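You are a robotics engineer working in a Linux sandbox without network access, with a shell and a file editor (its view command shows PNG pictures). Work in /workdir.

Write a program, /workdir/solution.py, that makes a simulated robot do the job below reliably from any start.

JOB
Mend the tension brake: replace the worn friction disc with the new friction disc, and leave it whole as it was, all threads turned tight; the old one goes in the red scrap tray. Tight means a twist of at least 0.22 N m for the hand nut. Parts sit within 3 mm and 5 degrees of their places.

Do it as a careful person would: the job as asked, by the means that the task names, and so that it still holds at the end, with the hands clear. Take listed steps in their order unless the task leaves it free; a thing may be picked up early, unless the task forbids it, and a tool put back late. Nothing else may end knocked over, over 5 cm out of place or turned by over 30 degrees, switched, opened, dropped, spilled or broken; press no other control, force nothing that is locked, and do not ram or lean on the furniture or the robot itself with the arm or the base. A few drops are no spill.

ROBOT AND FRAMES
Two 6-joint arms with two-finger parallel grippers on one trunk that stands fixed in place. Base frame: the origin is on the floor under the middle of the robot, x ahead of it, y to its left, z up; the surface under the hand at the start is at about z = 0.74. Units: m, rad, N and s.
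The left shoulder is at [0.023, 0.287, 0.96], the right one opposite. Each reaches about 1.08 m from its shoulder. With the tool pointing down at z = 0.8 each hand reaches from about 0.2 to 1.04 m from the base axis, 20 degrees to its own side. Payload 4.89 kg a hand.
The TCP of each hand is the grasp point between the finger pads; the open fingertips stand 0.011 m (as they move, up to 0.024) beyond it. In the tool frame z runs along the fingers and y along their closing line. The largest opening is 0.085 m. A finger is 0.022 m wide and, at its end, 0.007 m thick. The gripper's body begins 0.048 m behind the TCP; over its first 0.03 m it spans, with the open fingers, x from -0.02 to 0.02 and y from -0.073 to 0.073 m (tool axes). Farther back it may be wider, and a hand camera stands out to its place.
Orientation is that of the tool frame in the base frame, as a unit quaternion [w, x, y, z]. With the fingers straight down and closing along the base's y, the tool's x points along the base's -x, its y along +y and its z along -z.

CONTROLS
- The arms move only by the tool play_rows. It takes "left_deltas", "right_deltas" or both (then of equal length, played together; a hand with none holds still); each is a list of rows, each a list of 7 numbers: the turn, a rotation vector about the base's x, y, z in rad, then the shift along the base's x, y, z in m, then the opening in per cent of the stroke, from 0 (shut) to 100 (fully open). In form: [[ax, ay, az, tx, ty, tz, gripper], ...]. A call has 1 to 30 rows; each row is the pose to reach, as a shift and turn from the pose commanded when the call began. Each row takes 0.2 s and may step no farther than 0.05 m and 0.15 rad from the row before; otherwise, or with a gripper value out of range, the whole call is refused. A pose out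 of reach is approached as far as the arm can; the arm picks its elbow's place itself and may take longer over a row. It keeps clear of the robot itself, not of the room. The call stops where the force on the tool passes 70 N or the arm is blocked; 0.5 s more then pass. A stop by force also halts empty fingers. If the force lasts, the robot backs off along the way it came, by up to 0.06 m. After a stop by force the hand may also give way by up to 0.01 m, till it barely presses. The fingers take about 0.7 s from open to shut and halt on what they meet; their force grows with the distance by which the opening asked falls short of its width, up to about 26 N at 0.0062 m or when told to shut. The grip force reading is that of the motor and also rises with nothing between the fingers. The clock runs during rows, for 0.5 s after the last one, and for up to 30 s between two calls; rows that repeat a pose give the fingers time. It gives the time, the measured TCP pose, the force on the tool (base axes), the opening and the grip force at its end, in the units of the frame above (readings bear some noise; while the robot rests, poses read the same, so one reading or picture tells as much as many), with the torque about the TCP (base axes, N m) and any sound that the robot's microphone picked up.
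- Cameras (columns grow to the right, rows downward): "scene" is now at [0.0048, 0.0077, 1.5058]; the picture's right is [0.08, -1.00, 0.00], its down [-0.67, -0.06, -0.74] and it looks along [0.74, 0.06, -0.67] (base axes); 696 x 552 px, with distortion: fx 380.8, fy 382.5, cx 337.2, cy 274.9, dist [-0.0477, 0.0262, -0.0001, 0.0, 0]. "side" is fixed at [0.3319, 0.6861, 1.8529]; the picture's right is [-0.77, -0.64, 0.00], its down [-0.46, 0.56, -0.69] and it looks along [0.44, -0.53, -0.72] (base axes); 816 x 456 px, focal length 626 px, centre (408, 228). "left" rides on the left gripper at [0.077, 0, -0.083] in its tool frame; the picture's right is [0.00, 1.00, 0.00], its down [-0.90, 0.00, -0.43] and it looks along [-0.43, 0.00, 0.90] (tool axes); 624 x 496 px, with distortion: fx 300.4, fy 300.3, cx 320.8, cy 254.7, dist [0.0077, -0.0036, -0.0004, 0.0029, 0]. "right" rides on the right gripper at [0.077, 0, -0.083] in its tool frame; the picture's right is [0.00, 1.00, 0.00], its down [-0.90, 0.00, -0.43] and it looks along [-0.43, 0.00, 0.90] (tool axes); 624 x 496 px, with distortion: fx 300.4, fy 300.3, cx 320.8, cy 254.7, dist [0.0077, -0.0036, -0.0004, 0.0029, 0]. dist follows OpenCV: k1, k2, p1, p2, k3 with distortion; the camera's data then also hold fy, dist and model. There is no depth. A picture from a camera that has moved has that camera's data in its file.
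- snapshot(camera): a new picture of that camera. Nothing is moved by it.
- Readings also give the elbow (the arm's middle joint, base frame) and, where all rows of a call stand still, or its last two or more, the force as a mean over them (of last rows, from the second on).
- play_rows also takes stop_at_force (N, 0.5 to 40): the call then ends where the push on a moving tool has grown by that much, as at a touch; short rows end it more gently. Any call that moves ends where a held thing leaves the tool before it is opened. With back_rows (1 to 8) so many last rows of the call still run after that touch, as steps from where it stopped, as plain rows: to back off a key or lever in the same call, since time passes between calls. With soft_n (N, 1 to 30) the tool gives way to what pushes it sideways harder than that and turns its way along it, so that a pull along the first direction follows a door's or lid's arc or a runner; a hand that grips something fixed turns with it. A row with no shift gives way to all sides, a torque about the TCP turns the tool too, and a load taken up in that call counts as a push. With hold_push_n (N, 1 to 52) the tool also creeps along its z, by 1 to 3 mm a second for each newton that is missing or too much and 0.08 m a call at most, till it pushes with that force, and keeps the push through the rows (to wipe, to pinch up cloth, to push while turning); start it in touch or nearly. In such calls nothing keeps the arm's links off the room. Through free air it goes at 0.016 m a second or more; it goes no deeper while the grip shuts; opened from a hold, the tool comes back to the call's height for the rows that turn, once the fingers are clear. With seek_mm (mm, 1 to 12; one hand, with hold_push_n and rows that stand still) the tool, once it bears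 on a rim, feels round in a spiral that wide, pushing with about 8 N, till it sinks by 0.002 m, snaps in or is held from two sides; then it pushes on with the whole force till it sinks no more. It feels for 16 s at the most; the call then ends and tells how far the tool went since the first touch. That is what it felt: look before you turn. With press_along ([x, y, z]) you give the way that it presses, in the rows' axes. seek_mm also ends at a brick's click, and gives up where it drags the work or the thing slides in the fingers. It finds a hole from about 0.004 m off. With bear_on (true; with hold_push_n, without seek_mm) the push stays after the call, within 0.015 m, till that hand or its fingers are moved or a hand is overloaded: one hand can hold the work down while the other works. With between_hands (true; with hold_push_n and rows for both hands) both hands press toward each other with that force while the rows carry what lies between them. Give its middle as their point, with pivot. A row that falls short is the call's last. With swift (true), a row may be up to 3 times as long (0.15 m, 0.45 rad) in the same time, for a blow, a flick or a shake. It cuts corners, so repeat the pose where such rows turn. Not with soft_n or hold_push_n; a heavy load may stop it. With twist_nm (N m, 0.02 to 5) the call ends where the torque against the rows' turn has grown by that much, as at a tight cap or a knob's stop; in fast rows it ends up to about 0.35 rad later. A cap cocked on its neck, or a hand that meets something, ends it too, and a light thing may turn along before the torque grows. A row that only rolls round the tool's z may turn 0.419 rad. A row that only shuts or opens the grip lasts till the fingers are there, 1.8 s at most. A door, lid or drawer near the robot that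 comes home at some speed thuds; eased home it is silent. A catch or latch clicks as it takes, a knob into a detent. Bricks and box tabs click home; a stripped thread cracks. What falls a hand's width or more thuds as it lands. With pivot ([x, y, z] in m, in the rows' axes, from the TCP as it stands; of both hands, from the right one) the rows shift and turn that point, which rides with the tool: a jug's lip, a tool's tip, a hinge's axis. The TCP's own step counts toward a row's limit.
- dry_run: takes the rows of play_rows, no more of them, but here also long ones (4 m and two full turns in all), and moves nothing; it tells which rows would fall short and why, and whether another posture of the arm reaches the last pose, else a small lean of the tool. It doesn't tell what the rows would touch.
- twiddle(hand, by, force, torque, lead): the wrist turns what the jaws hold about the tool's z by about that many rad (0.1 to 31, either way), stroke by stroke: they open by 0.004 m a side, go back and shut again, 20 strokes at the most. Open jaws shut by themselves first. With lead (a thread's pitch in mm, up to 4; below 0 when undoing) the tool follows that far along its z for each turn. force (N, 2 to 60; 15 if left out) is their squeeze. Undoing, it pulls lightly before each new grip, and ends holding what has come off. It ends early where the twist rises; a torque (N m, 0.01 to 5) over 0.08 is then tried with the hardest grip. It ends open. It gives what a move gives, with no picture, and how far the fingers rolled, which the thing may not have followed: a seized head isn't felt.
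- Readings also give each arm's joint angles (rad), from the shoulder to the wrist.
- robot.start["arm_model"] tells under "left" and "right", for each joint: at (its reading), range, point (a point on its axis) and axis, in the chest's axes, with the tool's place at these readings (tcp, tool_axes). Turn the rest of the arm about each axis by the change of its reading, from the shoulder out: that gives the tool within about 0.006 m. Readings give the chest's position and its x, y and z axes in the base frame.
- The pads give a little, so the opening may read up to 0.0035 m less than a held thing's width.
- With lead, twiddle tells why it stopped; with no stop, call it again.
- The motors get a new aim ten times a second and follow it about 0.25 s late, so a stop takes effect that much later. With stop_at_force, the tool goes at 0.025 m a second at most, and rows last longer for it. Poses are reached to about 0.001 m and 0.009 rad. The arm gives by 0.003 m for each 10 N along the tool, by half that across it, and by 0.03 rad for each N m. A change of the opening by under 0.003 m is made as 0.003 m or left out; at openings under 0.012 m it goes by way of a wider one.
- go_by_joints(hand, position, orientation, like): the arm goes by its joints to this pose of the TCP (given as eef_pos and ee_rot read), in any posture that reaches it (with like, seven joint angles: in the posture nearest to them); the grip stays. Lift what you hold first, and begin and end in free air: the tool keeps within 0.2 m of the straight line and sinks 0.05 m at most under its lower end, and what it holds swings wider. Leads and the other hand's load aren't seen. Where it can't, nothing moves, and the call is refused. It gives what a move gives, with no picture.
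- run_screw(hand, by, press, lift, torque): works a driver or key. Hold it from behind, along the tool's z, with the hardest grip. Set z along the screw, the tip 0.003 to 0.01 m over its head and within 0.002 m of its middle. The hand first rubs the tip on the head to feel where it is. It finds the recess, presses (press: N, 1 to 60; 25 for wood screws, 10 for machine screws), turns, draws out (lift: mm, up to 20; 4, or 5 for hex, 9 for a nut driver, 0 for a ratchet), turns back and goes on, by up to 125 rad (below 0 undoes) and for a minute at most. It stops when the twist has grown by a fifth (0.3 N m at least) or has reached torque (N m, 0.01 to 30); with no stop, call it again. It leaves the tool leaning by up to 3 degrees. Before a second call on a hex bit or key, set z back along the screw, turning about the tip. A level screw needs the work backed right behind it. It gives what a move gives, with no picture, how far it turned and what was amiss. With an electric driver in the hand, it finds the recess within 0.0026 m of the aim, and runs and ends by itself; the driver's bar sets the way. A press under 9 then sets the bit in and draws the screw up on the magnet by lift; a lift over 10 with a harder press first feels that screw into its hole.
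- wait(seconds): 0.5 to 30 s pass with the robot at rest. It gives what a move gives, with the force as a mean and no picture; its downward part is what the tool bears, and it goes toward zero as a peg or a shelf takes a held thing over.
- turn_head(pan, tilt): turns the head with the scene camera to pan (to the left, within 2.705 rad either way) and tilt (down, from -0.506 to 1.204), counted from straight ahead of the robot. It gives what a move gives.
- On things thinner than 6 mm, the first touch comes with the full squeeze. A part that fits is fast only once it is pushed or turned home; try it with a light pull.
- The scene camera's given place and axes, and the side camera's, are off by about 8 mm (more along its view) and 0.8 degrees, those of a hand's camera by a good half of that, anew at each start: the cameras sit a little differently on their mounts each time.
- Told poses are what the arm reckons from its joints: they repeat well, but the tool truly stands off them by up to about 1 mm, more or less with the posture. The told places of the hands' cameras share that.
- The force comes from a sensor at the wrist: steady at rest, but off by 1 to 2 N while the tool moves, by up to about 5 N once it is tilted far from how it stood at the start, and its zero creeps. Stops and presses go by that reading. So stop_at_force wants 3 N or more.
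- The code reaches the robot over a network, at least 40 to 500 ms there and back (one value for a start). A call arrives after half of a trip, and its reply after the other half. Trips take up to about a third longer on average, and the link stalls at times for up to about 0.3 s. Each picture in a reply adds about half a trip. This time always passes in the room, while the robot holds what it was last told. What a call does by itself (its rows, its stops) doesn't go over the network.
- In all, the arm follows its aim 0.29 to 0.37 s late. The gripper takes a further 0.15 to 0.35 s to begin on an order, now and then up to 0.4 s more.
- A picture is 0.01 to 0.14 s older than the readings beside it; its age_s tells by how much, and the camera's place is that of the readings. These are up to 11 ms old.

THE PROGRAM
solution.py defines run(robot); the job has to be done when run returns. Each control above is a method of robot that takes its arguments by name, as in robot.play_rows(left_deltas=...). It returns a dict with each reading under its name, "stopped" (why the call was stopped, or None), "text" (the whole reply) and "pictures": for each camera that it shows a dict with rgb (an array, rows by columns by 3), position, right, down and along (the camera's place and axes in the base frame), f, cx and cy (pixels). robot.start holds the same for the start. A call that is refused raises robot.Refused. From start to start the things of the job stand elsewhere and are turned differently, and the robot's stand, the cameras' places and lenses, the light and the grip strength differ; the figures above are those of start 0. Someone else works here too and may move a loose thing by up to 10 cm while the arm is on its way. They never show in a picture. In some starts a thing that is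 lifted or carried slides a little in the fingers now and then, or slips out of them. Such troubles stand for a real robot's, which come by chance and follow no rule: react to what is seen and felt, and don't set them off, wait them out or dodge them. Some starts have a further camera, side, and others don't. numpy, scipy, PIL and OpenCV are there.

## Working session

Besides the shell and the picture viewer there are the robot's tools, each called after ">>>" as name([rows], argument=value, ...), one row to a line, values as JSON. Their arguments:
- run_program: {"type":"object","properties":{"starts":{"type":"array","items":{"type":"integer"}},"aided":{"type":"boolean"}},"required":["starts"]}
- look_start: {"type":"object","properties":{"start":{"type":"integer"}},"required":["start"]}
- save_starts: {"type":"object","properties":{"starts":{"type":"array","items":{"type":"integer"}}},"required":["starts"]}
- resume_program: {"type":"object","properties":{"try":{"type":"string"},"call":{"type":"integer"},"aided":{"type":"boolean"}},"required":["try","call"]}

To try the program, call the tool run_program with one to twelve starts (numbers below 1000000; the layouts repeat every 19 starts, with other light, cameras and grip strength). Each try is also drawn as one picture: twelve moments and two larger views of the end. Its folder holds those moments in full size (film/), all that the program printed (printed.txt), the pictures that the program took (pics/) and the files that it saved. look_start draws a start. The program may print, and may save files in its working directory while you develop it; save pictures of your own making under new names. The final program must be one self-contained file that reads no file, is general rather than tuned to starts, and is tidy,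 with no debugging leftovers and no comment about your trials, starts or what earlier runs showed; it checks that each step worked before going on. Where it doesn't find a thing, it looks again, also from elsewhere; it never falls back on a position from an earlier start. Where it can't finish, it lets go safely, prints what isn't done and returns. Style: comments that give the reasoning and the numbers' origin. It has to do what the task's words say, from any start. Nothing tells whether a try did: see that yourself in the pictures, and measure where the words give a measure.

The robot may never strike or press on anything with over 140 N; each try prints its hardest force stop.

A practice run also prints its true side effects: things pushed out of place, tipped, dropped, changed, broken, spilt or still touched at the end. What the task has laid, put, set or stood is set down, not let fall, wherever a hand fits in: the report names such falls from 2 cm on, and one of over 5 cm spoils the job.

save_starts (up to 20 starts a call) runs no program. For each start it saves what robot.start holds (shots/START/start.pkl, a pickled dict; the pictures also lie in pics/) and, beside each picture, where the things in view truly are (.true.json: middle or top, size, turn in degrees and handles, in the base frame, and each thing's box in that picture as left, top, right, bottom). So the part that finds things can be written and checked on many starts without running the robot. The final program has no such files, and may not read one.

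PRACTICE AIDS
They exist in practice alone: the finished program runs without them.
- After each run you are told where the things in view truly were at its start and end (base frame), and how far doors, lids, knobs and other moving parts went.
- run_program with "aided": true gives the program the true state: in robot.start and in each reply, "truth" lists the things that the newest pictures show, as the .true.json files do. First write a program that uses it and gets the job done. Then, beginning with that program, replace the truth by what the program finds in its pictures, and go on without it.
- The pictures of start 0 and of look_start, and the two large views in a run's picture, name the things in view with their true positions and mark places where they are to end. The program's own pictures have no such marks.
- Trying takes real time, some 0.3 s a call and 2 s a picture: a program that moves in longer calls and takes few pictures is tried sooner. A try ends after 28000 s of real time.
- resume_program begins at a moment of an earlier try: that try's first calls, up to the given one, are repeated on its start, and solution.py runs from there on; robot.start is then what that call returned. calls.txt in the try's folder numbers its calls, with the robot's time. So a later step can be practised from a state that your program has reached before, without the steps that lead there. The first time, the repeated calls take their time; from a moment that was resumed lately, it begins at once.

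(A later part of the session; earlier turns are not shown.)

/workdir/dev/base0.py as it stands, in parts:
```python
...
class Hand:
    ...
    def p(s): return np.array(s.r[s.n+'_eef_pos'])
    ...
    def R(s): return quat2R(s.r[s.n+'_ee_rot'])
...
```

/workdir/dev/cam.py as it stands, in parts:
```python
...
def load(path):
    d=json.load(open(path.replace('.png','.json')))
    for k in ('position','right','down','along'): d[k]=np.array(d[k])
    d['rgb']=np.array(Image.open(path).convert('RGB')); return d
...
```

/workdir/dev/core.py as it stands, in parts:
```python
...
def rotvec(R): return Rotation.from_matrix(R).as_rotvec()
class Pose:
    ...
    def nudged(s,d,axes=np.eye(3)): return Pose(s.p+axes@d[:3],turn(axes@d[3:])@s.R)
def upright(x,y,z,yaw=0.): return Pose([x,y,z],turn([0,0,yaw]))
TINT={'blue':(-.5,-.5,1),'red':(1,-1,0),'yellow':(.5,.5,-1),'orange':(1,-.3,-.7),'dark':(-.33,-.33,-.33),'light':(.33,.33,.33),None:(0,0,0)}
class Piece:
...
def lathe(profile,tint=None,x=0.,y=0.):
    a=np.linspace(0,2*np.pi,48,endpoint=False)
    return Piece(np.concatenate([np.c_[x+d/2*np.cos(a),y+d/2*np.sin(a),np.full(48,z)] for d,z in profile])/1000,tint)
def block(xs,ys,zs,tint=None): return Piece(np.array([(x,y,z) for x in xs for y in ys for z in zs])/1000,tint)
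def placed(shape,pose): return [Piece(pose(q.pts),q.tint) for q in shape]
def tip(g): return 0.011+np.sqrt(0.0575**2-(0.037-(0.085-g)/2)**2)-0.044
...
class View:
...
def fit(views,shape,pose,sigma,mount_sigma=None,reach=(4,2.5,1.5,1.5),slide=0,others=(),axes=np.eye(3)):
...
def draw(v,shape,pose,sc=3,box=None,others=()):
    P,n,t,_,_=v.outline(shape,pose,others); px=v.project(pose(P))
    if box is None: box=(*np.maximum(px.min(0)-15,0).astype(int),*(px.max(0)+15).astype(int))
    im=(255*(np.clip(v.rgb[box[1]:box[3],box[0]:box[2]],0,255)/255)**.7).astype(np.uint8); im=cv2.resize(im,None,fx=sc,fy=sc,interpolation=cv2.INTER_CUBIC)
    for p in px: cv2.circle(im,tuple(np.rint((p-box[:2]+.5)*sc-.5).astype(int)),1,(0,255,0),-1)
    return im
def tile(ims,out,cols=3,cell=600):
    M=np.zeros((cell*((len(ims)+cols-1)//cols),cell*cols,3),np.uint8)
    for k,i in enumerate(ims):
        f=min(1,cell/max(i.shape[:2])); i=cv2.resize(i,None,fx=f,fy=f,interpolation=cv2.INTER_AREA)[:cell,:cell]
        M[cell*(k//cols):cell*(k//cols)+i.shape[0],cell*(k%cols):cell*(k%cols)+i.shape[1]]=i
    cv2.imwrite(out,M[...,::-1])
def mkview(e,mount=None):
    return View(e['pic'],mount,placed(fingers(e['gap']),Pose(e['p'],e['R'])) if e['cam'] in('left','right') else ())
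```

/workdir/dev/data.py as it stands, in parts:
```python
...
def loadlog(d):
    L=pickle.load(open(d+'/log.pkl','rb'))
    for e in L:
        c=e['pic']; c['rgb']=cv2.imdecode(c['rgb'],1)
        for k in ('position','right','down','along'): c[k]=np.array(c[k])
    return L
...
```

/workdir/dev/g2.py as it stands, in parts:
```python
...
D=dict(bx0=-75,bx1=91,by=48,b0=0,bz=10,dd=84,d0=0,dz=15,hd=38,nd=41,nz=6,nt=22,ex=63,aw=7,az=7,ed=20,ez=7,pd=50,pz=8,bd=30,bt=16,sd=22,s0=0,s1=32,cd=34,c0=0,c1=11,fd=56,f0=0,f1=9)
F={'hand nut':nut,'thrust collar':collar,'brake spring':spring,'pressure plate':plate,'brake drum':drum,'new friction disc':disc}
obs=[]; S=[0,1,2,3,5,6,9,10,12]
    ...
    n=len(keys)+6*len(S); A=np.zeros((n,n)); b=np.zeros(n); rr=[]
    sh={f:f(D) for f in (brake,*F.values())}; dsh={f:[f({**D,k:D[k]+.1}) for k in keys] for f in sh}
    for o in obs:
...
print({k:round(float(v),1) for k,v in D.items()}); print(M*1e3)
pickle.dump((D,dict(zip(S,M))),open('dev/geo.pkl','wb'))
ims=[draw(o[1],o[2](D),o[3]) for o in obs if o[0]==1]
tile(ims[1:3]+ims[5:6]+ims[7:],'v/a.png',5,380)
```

View /workdir/v/a.png

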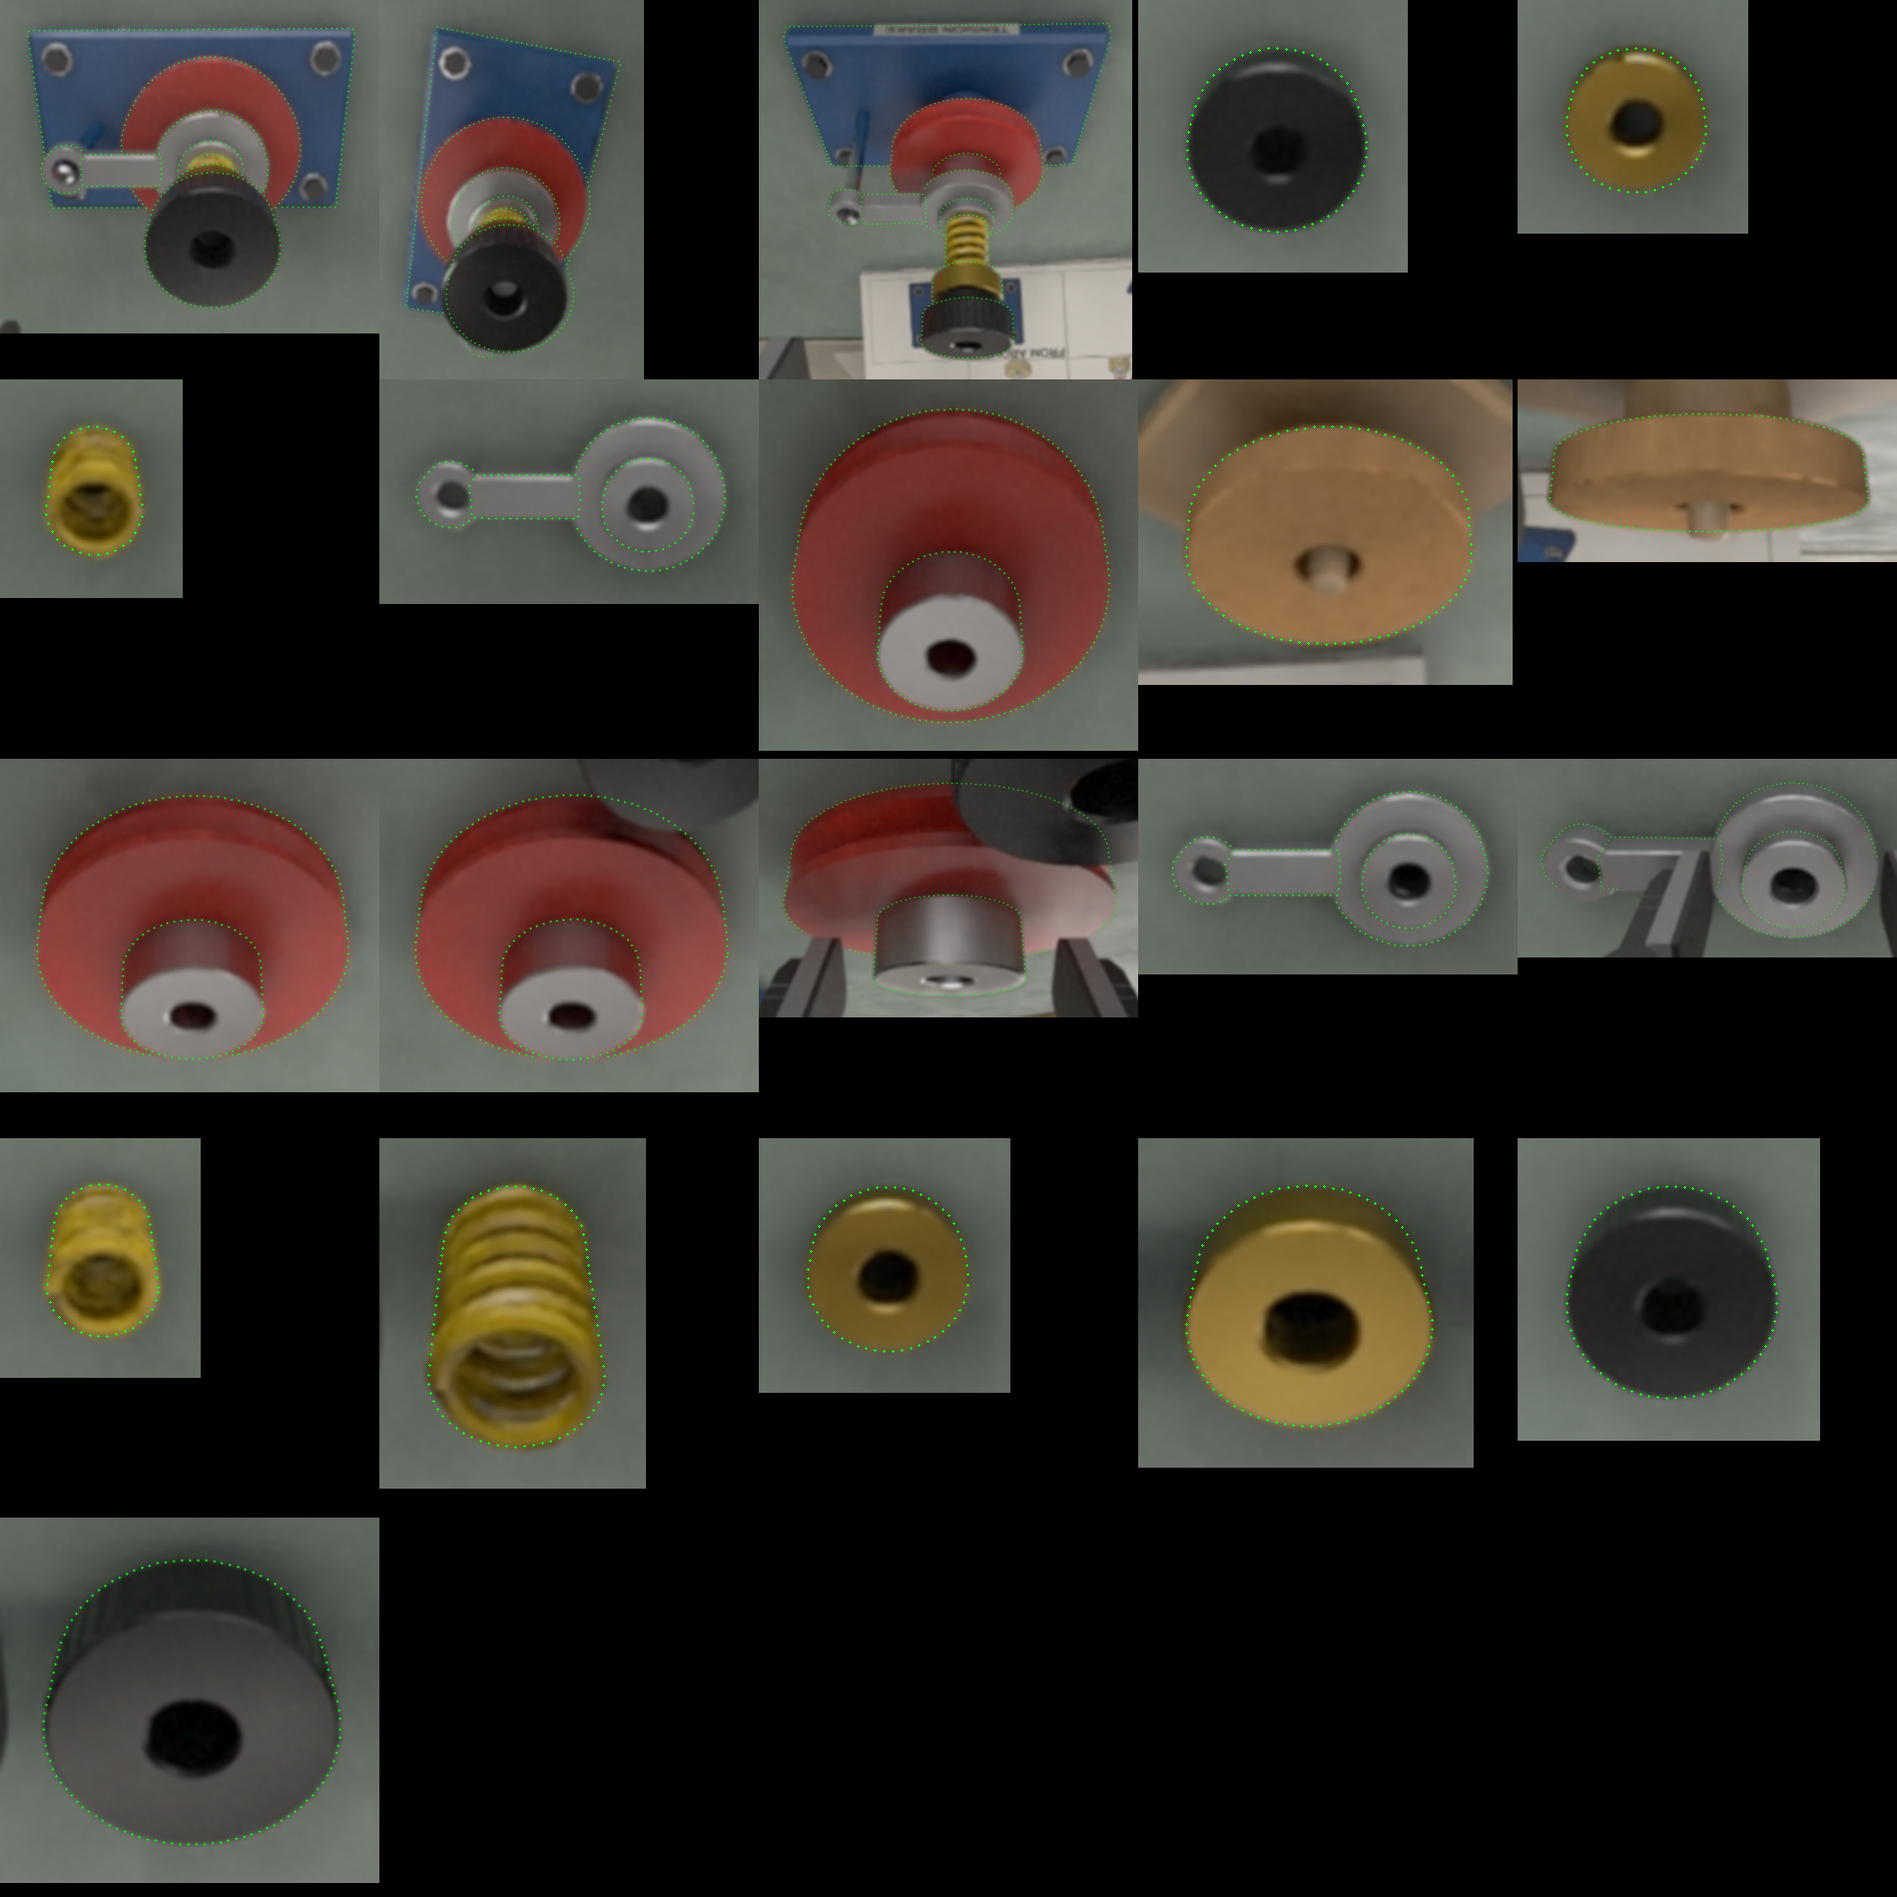

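```bash
cd /workdir; cat >> dev/core.py <<'E'
TINT['grey']=(1,-2,1)
BASE=[block((-74.4,94.3),(-49.4,49.4),(2.5,11.9),'blue')]
DRUM=[lathe([(83.7,0),(83.7,14.2)],'red'),lathe([(37.6,14.2),(37.6,30)])]
def plate(t): return [block((22,55),(-6,6),(0,8),t),lathe([(19.5,0),(19.5,8)],t,x=63),lathe([(49,0),(49,8)],t),lathe([(29,8),(29,16)])]
PLATE=plate('grey')+[lathe([(13.5,16)],'dark'),lathe([(10,8)],'dark',x=63)]
SPRING=[lathe([(21.3,1),(21.3,30.5)],'yellow')]
COLLAR=[lathe([(33.2,0),(33.2,10.5)],'yellow'),lathe([(13.5,11)],'dark')]
NUT=[lathe([(41.3,7.5),(41.3,21)]),lathe([(13,22)],'dark')]
DISC=[lathe([(55.5,.4),(55.5,8.8)],'orange')]
WORN=[lathe([(55.5,.4),(55.5,8.8)])]
BRAKE=BASE+sum((placed(f,Pose([0,0,z])) for f,z in ((DRUM[:1],.049),(plate(None)[:3],.079),(SPRING,.095),(COLLAR[:1],.127),(NUT[:1],.138))),[])
SH={'hand nut':NUT,'thrust collar':COLLAR,'brake spring':SPRING,'pressure plate':PLATE,'brake drum':DRUM,'new friction disc':DISC,'worn friction disc':WORN}
def tpose(t):
    a=np.radians(t['yaw']); p=np.array(t['centre'],float); p[2]-=t['size'][2]/2
    if t['name']=='pressure plate': p-=.024*np.array([np.cos(a),np.sin(a),0])
    return upright(*p,a)
E
cat > dev/g3.py <<'E'
import sys,time; sys.path.insert(0,'/workdir')
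from dev.core import *; from dev.data import *
np.set_printoptions(precision=2,suppress=True,linewidth=160)
rng=np.random.default_rng(0); R={}; out={}
for s in STARTS:
    L=loadlog(f'runs/009_start{s}'); c=L[1]['truth']['hand nut']['centre']; P=upright(c[0],c[1],0.74,-np.pi/2)
    V=[mkview(e) for e in L[1:8]]; t0=time.process_time()
    Q,sup=fit(V,BRAKE,P.nudged(rng.normal(size=6)*[.003,.003,0,0,0,.02]),[.01,.01,.003,0,0,.05],[.005]*3+[.008]*3,reach=(5,4,3,2,1.5,1.5),slide=15)
    print(s,(Q.p-P.p)*1e3,round(np.degrees(rotvec(Q.R@P.R.T)[2]),2),round(sup,2),V[0].mount*1e3,'f at grip',round(time.process_time()-t0,1))
    out[s]=(Q,V[0].mount)
    for e in L:
        for n,sh in SH.items():
            k=e['tag'].split()[0]
            if k in('parked','at','over') and e['tag'][len(k)+1:]==n and n in e['truth'] and e['cam']=='left':
                T=tpose(e['truth'][n]); T.p[2]=(0.762 if 'disc' in n else 0.74)
                if np.linalg.norm(T.p[:2]-e['p'][:2])>0.04: continue
                G=T.nudged(rng.normal(size=6)*[.002,.002,0,0,0,.03]); G.p[2]+=Q.p[2]-.74
                X,su=fit([mkview(e,V[0].mount)],sh,G,[.005,.005,0,0,0,.1*(sh is PLATE)],slide=18,reach=(3,2,1.5))
                R.setdefault((n,k),[]).append([*(X.p-T.p)[:2]*1e3,np.degrees(rotvec(X.R@T.R.T)[2])*(sh is PLATE),su])
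for k,v in sorted(R.items()): v=np.array(v); print(k,len(v),'mean',v.mean(0),'sd',v.std(0),'max',abs(v[:,:3]).max(0),'minsup',v[:,3].min().round(2))
pickle.dump(out,open('dev/cal.pkl','wb'))
E
python dev/g3.py; grep -h -B0 -m1 "gap 0.041" runs/009_start{0,1,2,3,4,5,6,7,9,10,11,12}/printed.txt | cut -c1-90
```

```text
0 [-0.24 -1.69 -0.87] 0.14 0.8 [-1.29 -3.92  0.45  0.79 -3.96 -9.31] f at grip 1.4
1 [-1.35  0.73  0.05] -0.13 0.8 [-1.53  0.87 -0.21  1.34 -1.43  1.21] f at grip 1.5
2 [-0.36  1.13 -0.23] 0.26 0.81 [ 3.39  2.16  0.43 -4.62 -8.71 -4.16] f at grip 1.3
3 [-1.31 -0.49 -0.1 ] -0.02 0.8 [ 0.92  1.97 -1.75 -3.27 -0.94  6.74] f at grip 1.4
4 [-0.76  0.77 -0.4 ] -0.0 0.82 [ 1.74  1.75  4.54 -2.51 -3.76 -1.12] f at grip 1.4
5 [-0.79  1.54 -0.56] 0.06 0.79 [2.05 0.5  3.72 2.51 4.12 4.23] f at grip 1.4
6 [-0.29 -1.15  0.94] 0.19 0.8 [ 3.95  1.76  0.7   1.7  -5.1   1.94] f at grip 1.3
7 [ 1.23  0.84 -0.07] 0.36 0.8 [ 1.56 -0.08 -4.71 -1.43  0.28 -1.52] f at grip 1.3
9 [ 0.63  0.22 -0.61] -0.04 0.83 [-8.2  -3.73 -0.08  1.92 -3.4   1.63] f at grip 1.3
10 [ 0.6  -1.01 -0.41] 0.06 0.78 [ 3.31  0.92  5.57  1.62 -4.85 -6.14] f at grip 1.3
11 [ 0.5   1.83 -0.46] 0.1 0.81 [ 0.22  3.68 -0.05 -0.92  1.28 -1.87] f at grip 1.2
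12 [-1.15  0.18  0.16] -0.04 0.81 [-1.66  1.81 -3.02 -0.07  2.49  0.62] f at grip 1.3
('brake drum', 'at') 9 mean [ 0.03 -0.04  0.    0.8 ] sd [0.8  1.02 0.   0.12] max [1.59 1.49 0.  ] minsup 0.52
('brake drum', 'over') 11 mean [-0.09  0.01  0.    0.92] sd [0.74 0.84 0.   0.03] max [1.36 1.23 0.  ] minsup 0.84
('brake drum', 'parked') 9 mean [ 0.32 -0.09  0.    0.94] sd [0.9  0.88 0.   0.02] max [1.95 1.38 0.  ] minsup 0.89
('brake spring', 'at') 9 mean [-0.61 -0.17  0.    0.83] sd [0.87 1.05 0.   0.03] max [1.76 1.71 0.  ] minsup 0.8
('brake spring', 'over') 10 mean [-0.65 -0.1   0.    0.96] sd [0.92 1.11 0.   0.06] max [1.96 2.17 0.  ] minsup 0.79
('brake spring', 'parked') 10 mean [-0.41  0.08  0.    0.95] sd [0.81 0.99 0.   0.06] max [1.78 1.87 0.  ] minsup 0.8
('hand nut', 'at') 9 mean [-0.64 -0.09  0.    0.79] sd [0.78 0.88 0.   0.06] max [1.77 1.55 0.  ] minsup 0.7
('hand nut', 'over') 10 mean [-0.52 -0.22  0.    0.91] sd [0.75 0.94 0.   0.04] max [1.55 1.67 0.  ] minsup 0.84
('hand nut', 'parked') 10 mean [-0.62 -0.01  0.    0.83] sd [0.7  1.   0.   0.03] max [1.62 1.7  0.  ] minsup 0.77
('new friction disc', 'at') 9 mean [-0.73 -0.24  0.    0.83] sd [1.1  0.94 0.   0.04] max [2.5  1.76 0.  ] minsup 0.79
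('new friction disc', 'over') 9 mean [-0.22 -0.17  0.    0.95] sd [1.01 1.05 0.   0.03] max [1.69 1.63 0.  ] minsup 0.88
('pressure plate', 'at') 9 mean [-0.22 -0.09 -0.25  0.28] sd [0.68 1.18 1.65 0.05] max [1.16 2.14 4.2 ] minsup 0.19
('pressure plate', 'over') 9 mean [ 0.09 -0.04  0.4   0.3 ] sd [0.96 1.14 0.69 0.04] max [1.48 1.74 1.34] minsup 0.24
('pressure plate', 'parked') 9 mean [ 0.34 -0.04 -0.13  0.33] sd [1.17 1.1  0.71 0.05] max [2.01 1.82 1.39] minsup 0.25
('thrust collar', 'at') 9 mean [-0.53  0.04  0.    0.86] sd [0.8  0.94 0.   0.04] max [1.64 1.32 0.  ] minsup 0.79
('thrust collar', 'over') 9 mean [-0.27 -0.01  0.    0.66] sd [0.82 0.89 0.   0.03] max [1.46 1.28 0.  ] minsup 0.62
('thrust collar', 'parked') 10 mean [-0.34  0.08  0.    0.65] sd [0.77 0.95 0.   0.03] max [1.6 1.5 0. ] minsup 0.61
l 32.8 p[ 0.7797 -0.0504  0.9057] err[-0.3 -0.4  0.2] f[ 0.4 -2.7  1.6] gap 0.0413   
--
l 32.7 p[0.8298 0.0995 0.9059] err[-0.2 -0.5  0.4] f[-0.1  2.7  1.1] gap 0.0413   
--
l 29.5 p[0.8803 0.1499 0.9059] err[ 0.3 -0.1  0.4] f[1.2 1.  3.2] gap 0.0413   
--
l 28.6 p[0.7802 0.05   0.9056] err[0.2 0.  0.1] f[ 0.  -0.5  0.5] gap 0.0412   
--
l 29.9 p[0.7798 0.0495 0.9059] err[-0.2 -0.5  0.4] f[0.  1.4 0.4] gap 0.0412   
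--
l 34.0 p[0.7798 0.0001 0.9059] err[-0.2  0.1  0.4] f[-0.8  1.5  2.5] gap 0.0412   
--
l 28.6 p[ 0.7798 -0.05    0.9059] err[-0.2  0.   0.4] f[-1.3  4.9  1.6] gap 0.041   
--
l 36.4 p[0.8296 0.15   0.9058] err[-0.4  0.   0.3] f[1.1 2.2 0.5] gap 0.0413   
--
l 30.2 p[ 0.7802 -0.0503  0.9052] err[ 0.2 -0.3 -0.3] f[-0.6 -1.1  0.9] gap 0.0411   
--
l 32.8 p[ 0.7798 -0.0499  0.9058] err[-0.2  0.1  0.3] f[ 1.1 -2.4  0.2] gap 0.0411   
--
l 28.8 p[0.7799 0.0002 0.9059] err[-0.1  0.2  0.4] f[ 1.2 -1.5  0.3] gap 0.0412   
--
l 37.0 p[0.7801 0.0498 0.906 ] err[ 0.1 -0.2  0.5] f[ 0.2 -2.4  0. ] gap 0.041   
```

```bash
cd /workdir; cat > dev/g4.py <<'E'
import sys,time; sys.path.insert(0,'/workdir')
from dev.core import *; from dev.data import *
np.set_printoptions(precision=2,suppress=True,linewidth=160)
cal=pickle.load(open('dev/cal.pkl','rb')); R={}
for s in STARTS:
    L=loadlog(f'runs/009_start{s}'); Q,m=cal[s]; c=L[1]['truth']['hand nut']['centre']; a=[];b=[];d=[]
    for e in L:
        for n,sh in SH.items():
            k=e['tag'].split()[0]
            if k in('lifted','aim','lowered','gripped') and e['tag'][len(k)+1:]==n and n in e['truth'] and e['cam']=='left' and e['gap']>.01:
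                T=tpose(e['truth'][n]); tool=Pose(e['p'],e['R'])
                X,su=fit([mkview(e,m)],sh,T,[.003,.003,0.0,0,0,.05*(sh is PLATE)],slide=6,reach=(3,2,1.5))
                a.append(tool.inv()(T.p)[1]); b.append(tool.inv()(X.p)[1]); d.append(X.p-T.p)
                R.setdefault(n,[]).append([*((X.p-T.p)-(Q.p-c))[:2]*1e3,b[-1]*1e3,su])
    print(s,'brake est-true',(Q.p[:2]-c[:2])*1e3,'held est-true',np.median(d,0)[:2]*1e3,'tool y by truth',np.round(np.mean(a)*1e3,2),'by picture',np.round(np.median(b)*1e3,2),len(a))
for k,v in sorted(R.items()): v=np.array(v); print(k,len(v),'mean',v.mean(0),'sd',v.std(0),'max',abs(v[:,:3]).max(0),'minsup',v[:,3].min().round(2))
E
python dev/g4.py
```

```text
0 brake est-true [-0.24 -1.69] held est-true [-1.08 -1.35] tool y by truth 0.39 by picture -1.02 27
1 brake est-true [-1.35  0.73] held est-true [-1.31  0.93] tool y by truth 0.35 by picture 1.14 27
2 brake est-true [-0.36  1.13] held est-true [-0.65  1.28] tool y by truth 0.1 by picture 1.31 27
3 brake est-true [-1.31 -0.49] held est-true [-1.29 -0.34] tool y by truth -0.02 by picture -0.36 27
4 brake est-true [-0.76  0.77] held est-true [-1.32  0.99] tool y by truth 0.44 by picture 1.43 10
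5 brake est-true [-0.79  1.54] held est-true [-1.5   1.52] tool y by truth 0.1 by picture 1.51 27
6 brake est-true [-0.29 -1.15] held est-true [ 0.63 -1.29] tool y by truth 0.13 by picture -1.14 27
7 brake est-true [1.23 0.84] held est-true [1.5 1. ] tool y by truth -0.0 by picture 1.0 1
9 brake est-true [0.63 0.22] held est-true [0.22 0.28] tool y by truth 0.37 by picture 0.64 27
10 brake est-true [ 0.6  -1.01] held est-true [ 0.27 -1.02] tool y by truth -0.21 by picture -1.09 27
11 brake est-true [0.5  1.83] held est-true [-0.07  1.35] tool y by truth -0.31 by picture 1.04 1
12 brake est-true [-1.15  0.18] held est-true [-1.08  0.19] tool y by truth 0.19 by picture 0.44 27
brake drum 45 mean [0.02 0.03 0.11 0.67] sd [0.68 0.42 1.12 0.14] max [1.67 1.2  2.08] minsup 0.44
brake spring 48 mean [-0.22  0.14  0.4   0.65] sd [0.53 0.33 1.13 0.12] max [1.51 1.29 2.63] minsup 0.46
hand nut 50 mean [-0.22  0.    0.21  0.72] sd [0.62 0.3  1.08 0.09] max [1.91 0.66 1.88] minsup 0.49
new friction disc 18 mean [-1.66 -0.13  0.02  0.75] sd [1.5  0.46 1.19 0.19] max [3.82 0.92 1.98] minsup 0.48
pressure plate 46 mean [-0.06  0.17  0.3   0.27] sd [0.56 0.34 1.08 0.04] max [1.18 0.88 1.93] minsup 0.18
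thrust collar 48 mean [-0.44  0.13  0.2   0.77] sd [0.59 0.32 1.01 0.14] max [1.46 0.66 1.6 ] minsup 0.46
```

```bash
cd /workdir; cat > dev/g5.py <<'E'
import sys,time; sys.path.insert(0,'/workdir')
from dev.core import *; from dev.data import *
D,M=pickle.load(open('dev/geo.pkl','rb')); ims=[]
def pads(g): return [Piece([(x,s*y,z) for x in (-.011,.011) for y in (g/2,g/2+.007) for z in (tip(g),tip(g)-.0375)]) for s in (-1,1)]
for s,i in ((0,2),(1,12),(2,24),(9,2),(10,12),(5,24)):
    e=loadlog(f'runs/009_start{s}')[i]; v=View(e['pic'],M[s]); ims.append(draw(v,pads(e['gap']),Pose(e['p'],e['R']),sc=2.6 if i==2 else 3.5,box=(130,290,500,470) if i==2 else (190,280,460,460)))
M_=np.zeros((3*640,1930,3),np.uint8)
for k,i in enumerate(ims): M_[640*(k%3):640*(k%3)+i.shape[0],965*(k//3):965*(k//3)+i.shape[1]]=i
cv2.imwrite('v/a.png',M_[...,::-1])
E
sed -i 's/im=cv2.resize(im,None,fx=sc,fy=sc,interpolation=cv2.INTER_CUBIC)/im=cv2.resize(im,None,fx=sc,fy=sc,interpolation=cv2.INTER_CUBIC); box=np.array(box)/' dev/core.py; python dev/g5.py
```

```text
(no output)
```

View /workdir/v/a.png

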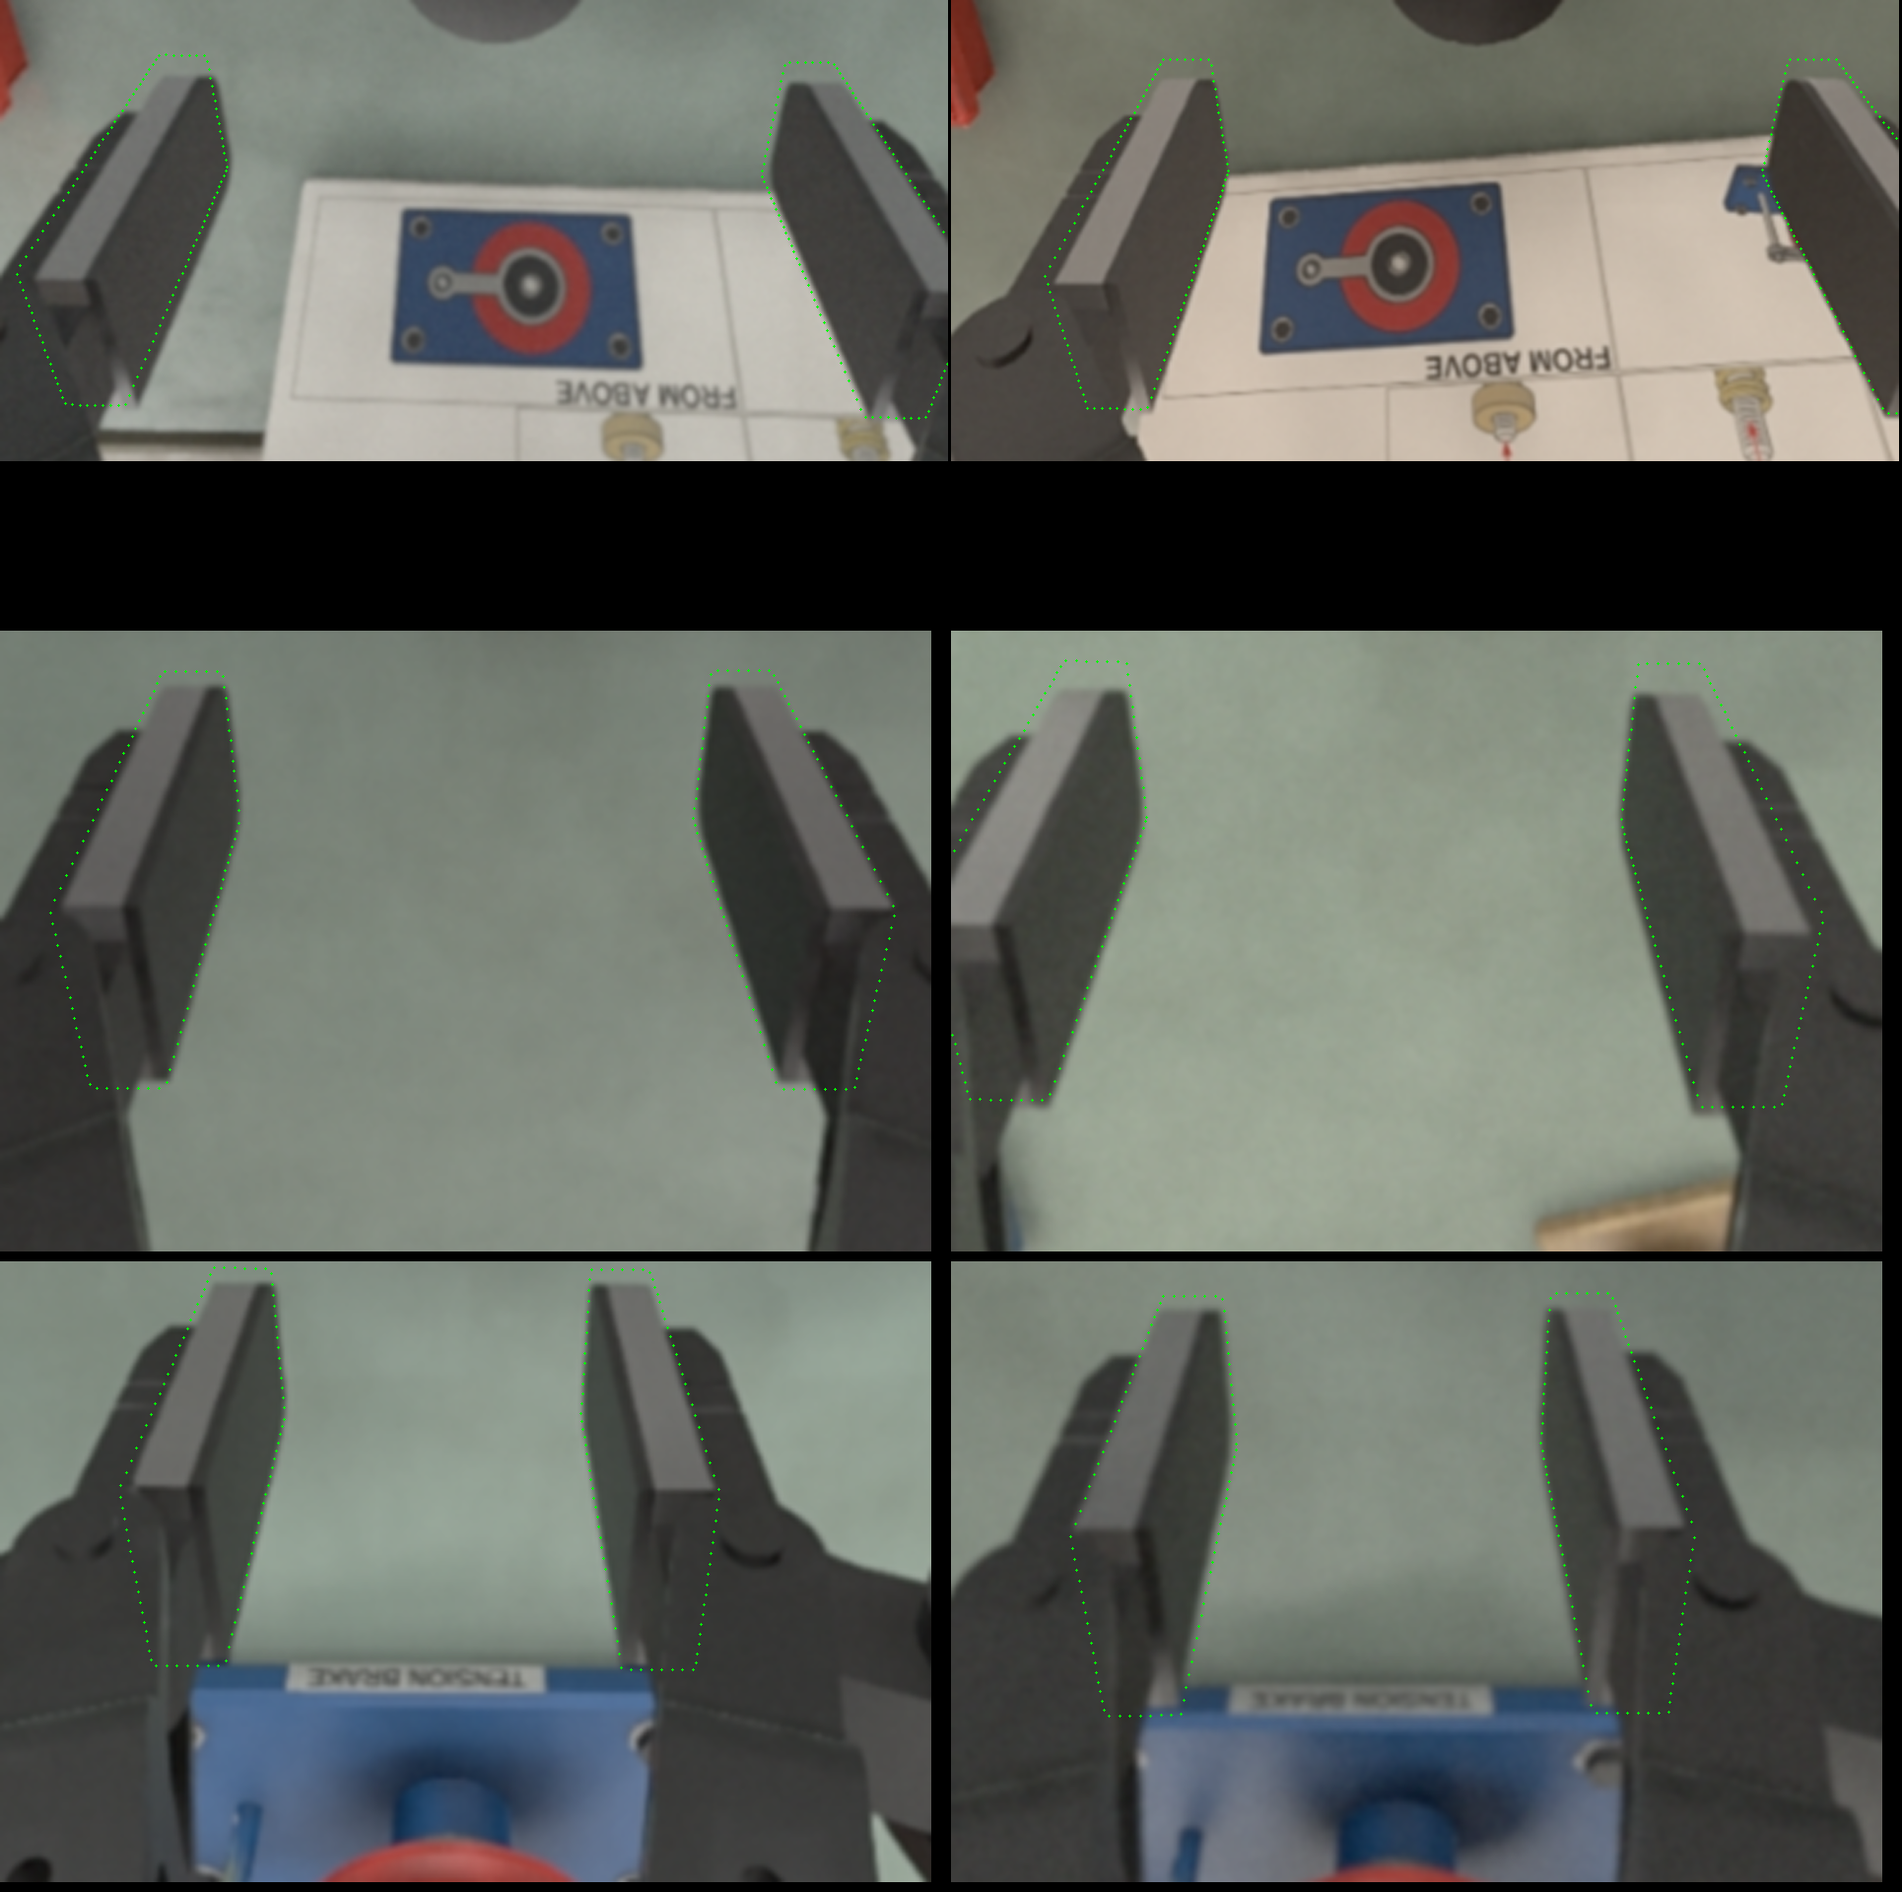

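```bash
cd /workdir; python - <<'E'
s=open('dev/g2.py').read()
s=s.replace("F={'hand nut'","""def pads(g):
    def f(D):
        t=tip(g)*1e3+D['t0']+D['t1']*(g-.05)/.03; h=g*500+D['h0']; out=[]
        for s in (-1,1):
            out.append(block((D['x1'],),(s*(h+D['th0']),s*(h+D['th1'])),(t-D['L'],t)))
            out.append(block((D['x0'],D['x1']),(s*h,s*(h+D['th0'])),(t-D['L'],t+D['t2']),'dark'))
        return out
    return f
D.update(pickle.load(open('dev/geo.pkl','rb'))[0]); D.update(t0=-3,t1=0,t2=0,h0=0,x0=-11,x1=11,th0=1.3,th1=6.5,L=35)
F={'hand nut'""")
s=s.replace("V=[mkview(e) for e in L[1:8]]","V=[mkview(L[i]) for i in (1,2,6,7)]")
s=s.replace("    for e in L:\n","""    for i in (1,2,7,12,18,24,30):
        e=L[i]; obs.append([si,View(e['pic'],V[0].mount),pads(e['gap']),Pose(e['p'],e['R']),False])
    for e in L:
""")
s=s.replace("sh={f:f(D) for f in (brake,*F.values())}","sh={f:f(D) for f in {o[2] for o in obs}}")
s=s.replace("'dev/geo.pkl','wb'","'dev/geo2.pkl','wb'").replace("tile(ims[1:3]+ims[5:6]+ims[7:],'v/a.png',5,380)","tile(ims[4:10],'v/a.png',2,800)")
open('dev/g6.py','w').write(s)
E
python dev/g6.py
```

```text
0 1.05430065719099
1 0.779955640796787
2 0.6883880030056043
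3 0.6205183701283354
4 0.5517173990966265
5 0.5455436497964831
6 0.5422380791673188
{'bx0': -74.5, 'bx1': 94.2, 'by': 49.3, 'b0': 2.7, 'bz': 11.8, 'dd': 83.7, 'd0': 0.1, 'dz': 14.2, 'hd': 37.5, 'nd': 41.3, 'nz': 7.8, 'nt': 21.0, 'ex': 63.0, 'aw': 4.9, 'az': 12.4, 'ed': 18.4, 'ez': 8.9, 'pd': 48.0, 'pz': 9.7, 'bd': 27.6, 'bt': 16.7, 'sd': 21.3, 's0': 1.1, 's1': 29.9, 'cd': 33.1, 'c0': -1.6, 'c1': 9.6, 'fd': 55.5, 'f0': 0.5, 'f1': 8.8, 't0': -2.7, 't1': 0.3, 't2': 3.2, 'h0': -0.0, 'x0': -11.4, 'x1': 10.3, 'th0': 1.5, 'th1': 6.6, 'L': 33.9}
[[ 0.   -4.07 -0.19 -2.55 -3.37 -2.99]
 [-2.71  2.67  0.97  4.24  0.06  2.59]
 [ 2.3   2.87  0.41 -3.79 -9.1  -2.55]
 [ 1.09  3.4  -0.71 -1.78  0.58  6.16]
 [ 0.84  2.12  4.18  5.47  3.21  3.71]
 [ 5.21  2.    1.43  3.09 -5.6   4.43]
 [-8.91 -4.35 -0.75 -0.03 -1.63  3.27]
 [ 4.9   0.79  5.1   1.67 -7.33 -2.28]
 [-2.35  3.2  -2.29  2.21  4.79 -1.66]]
```

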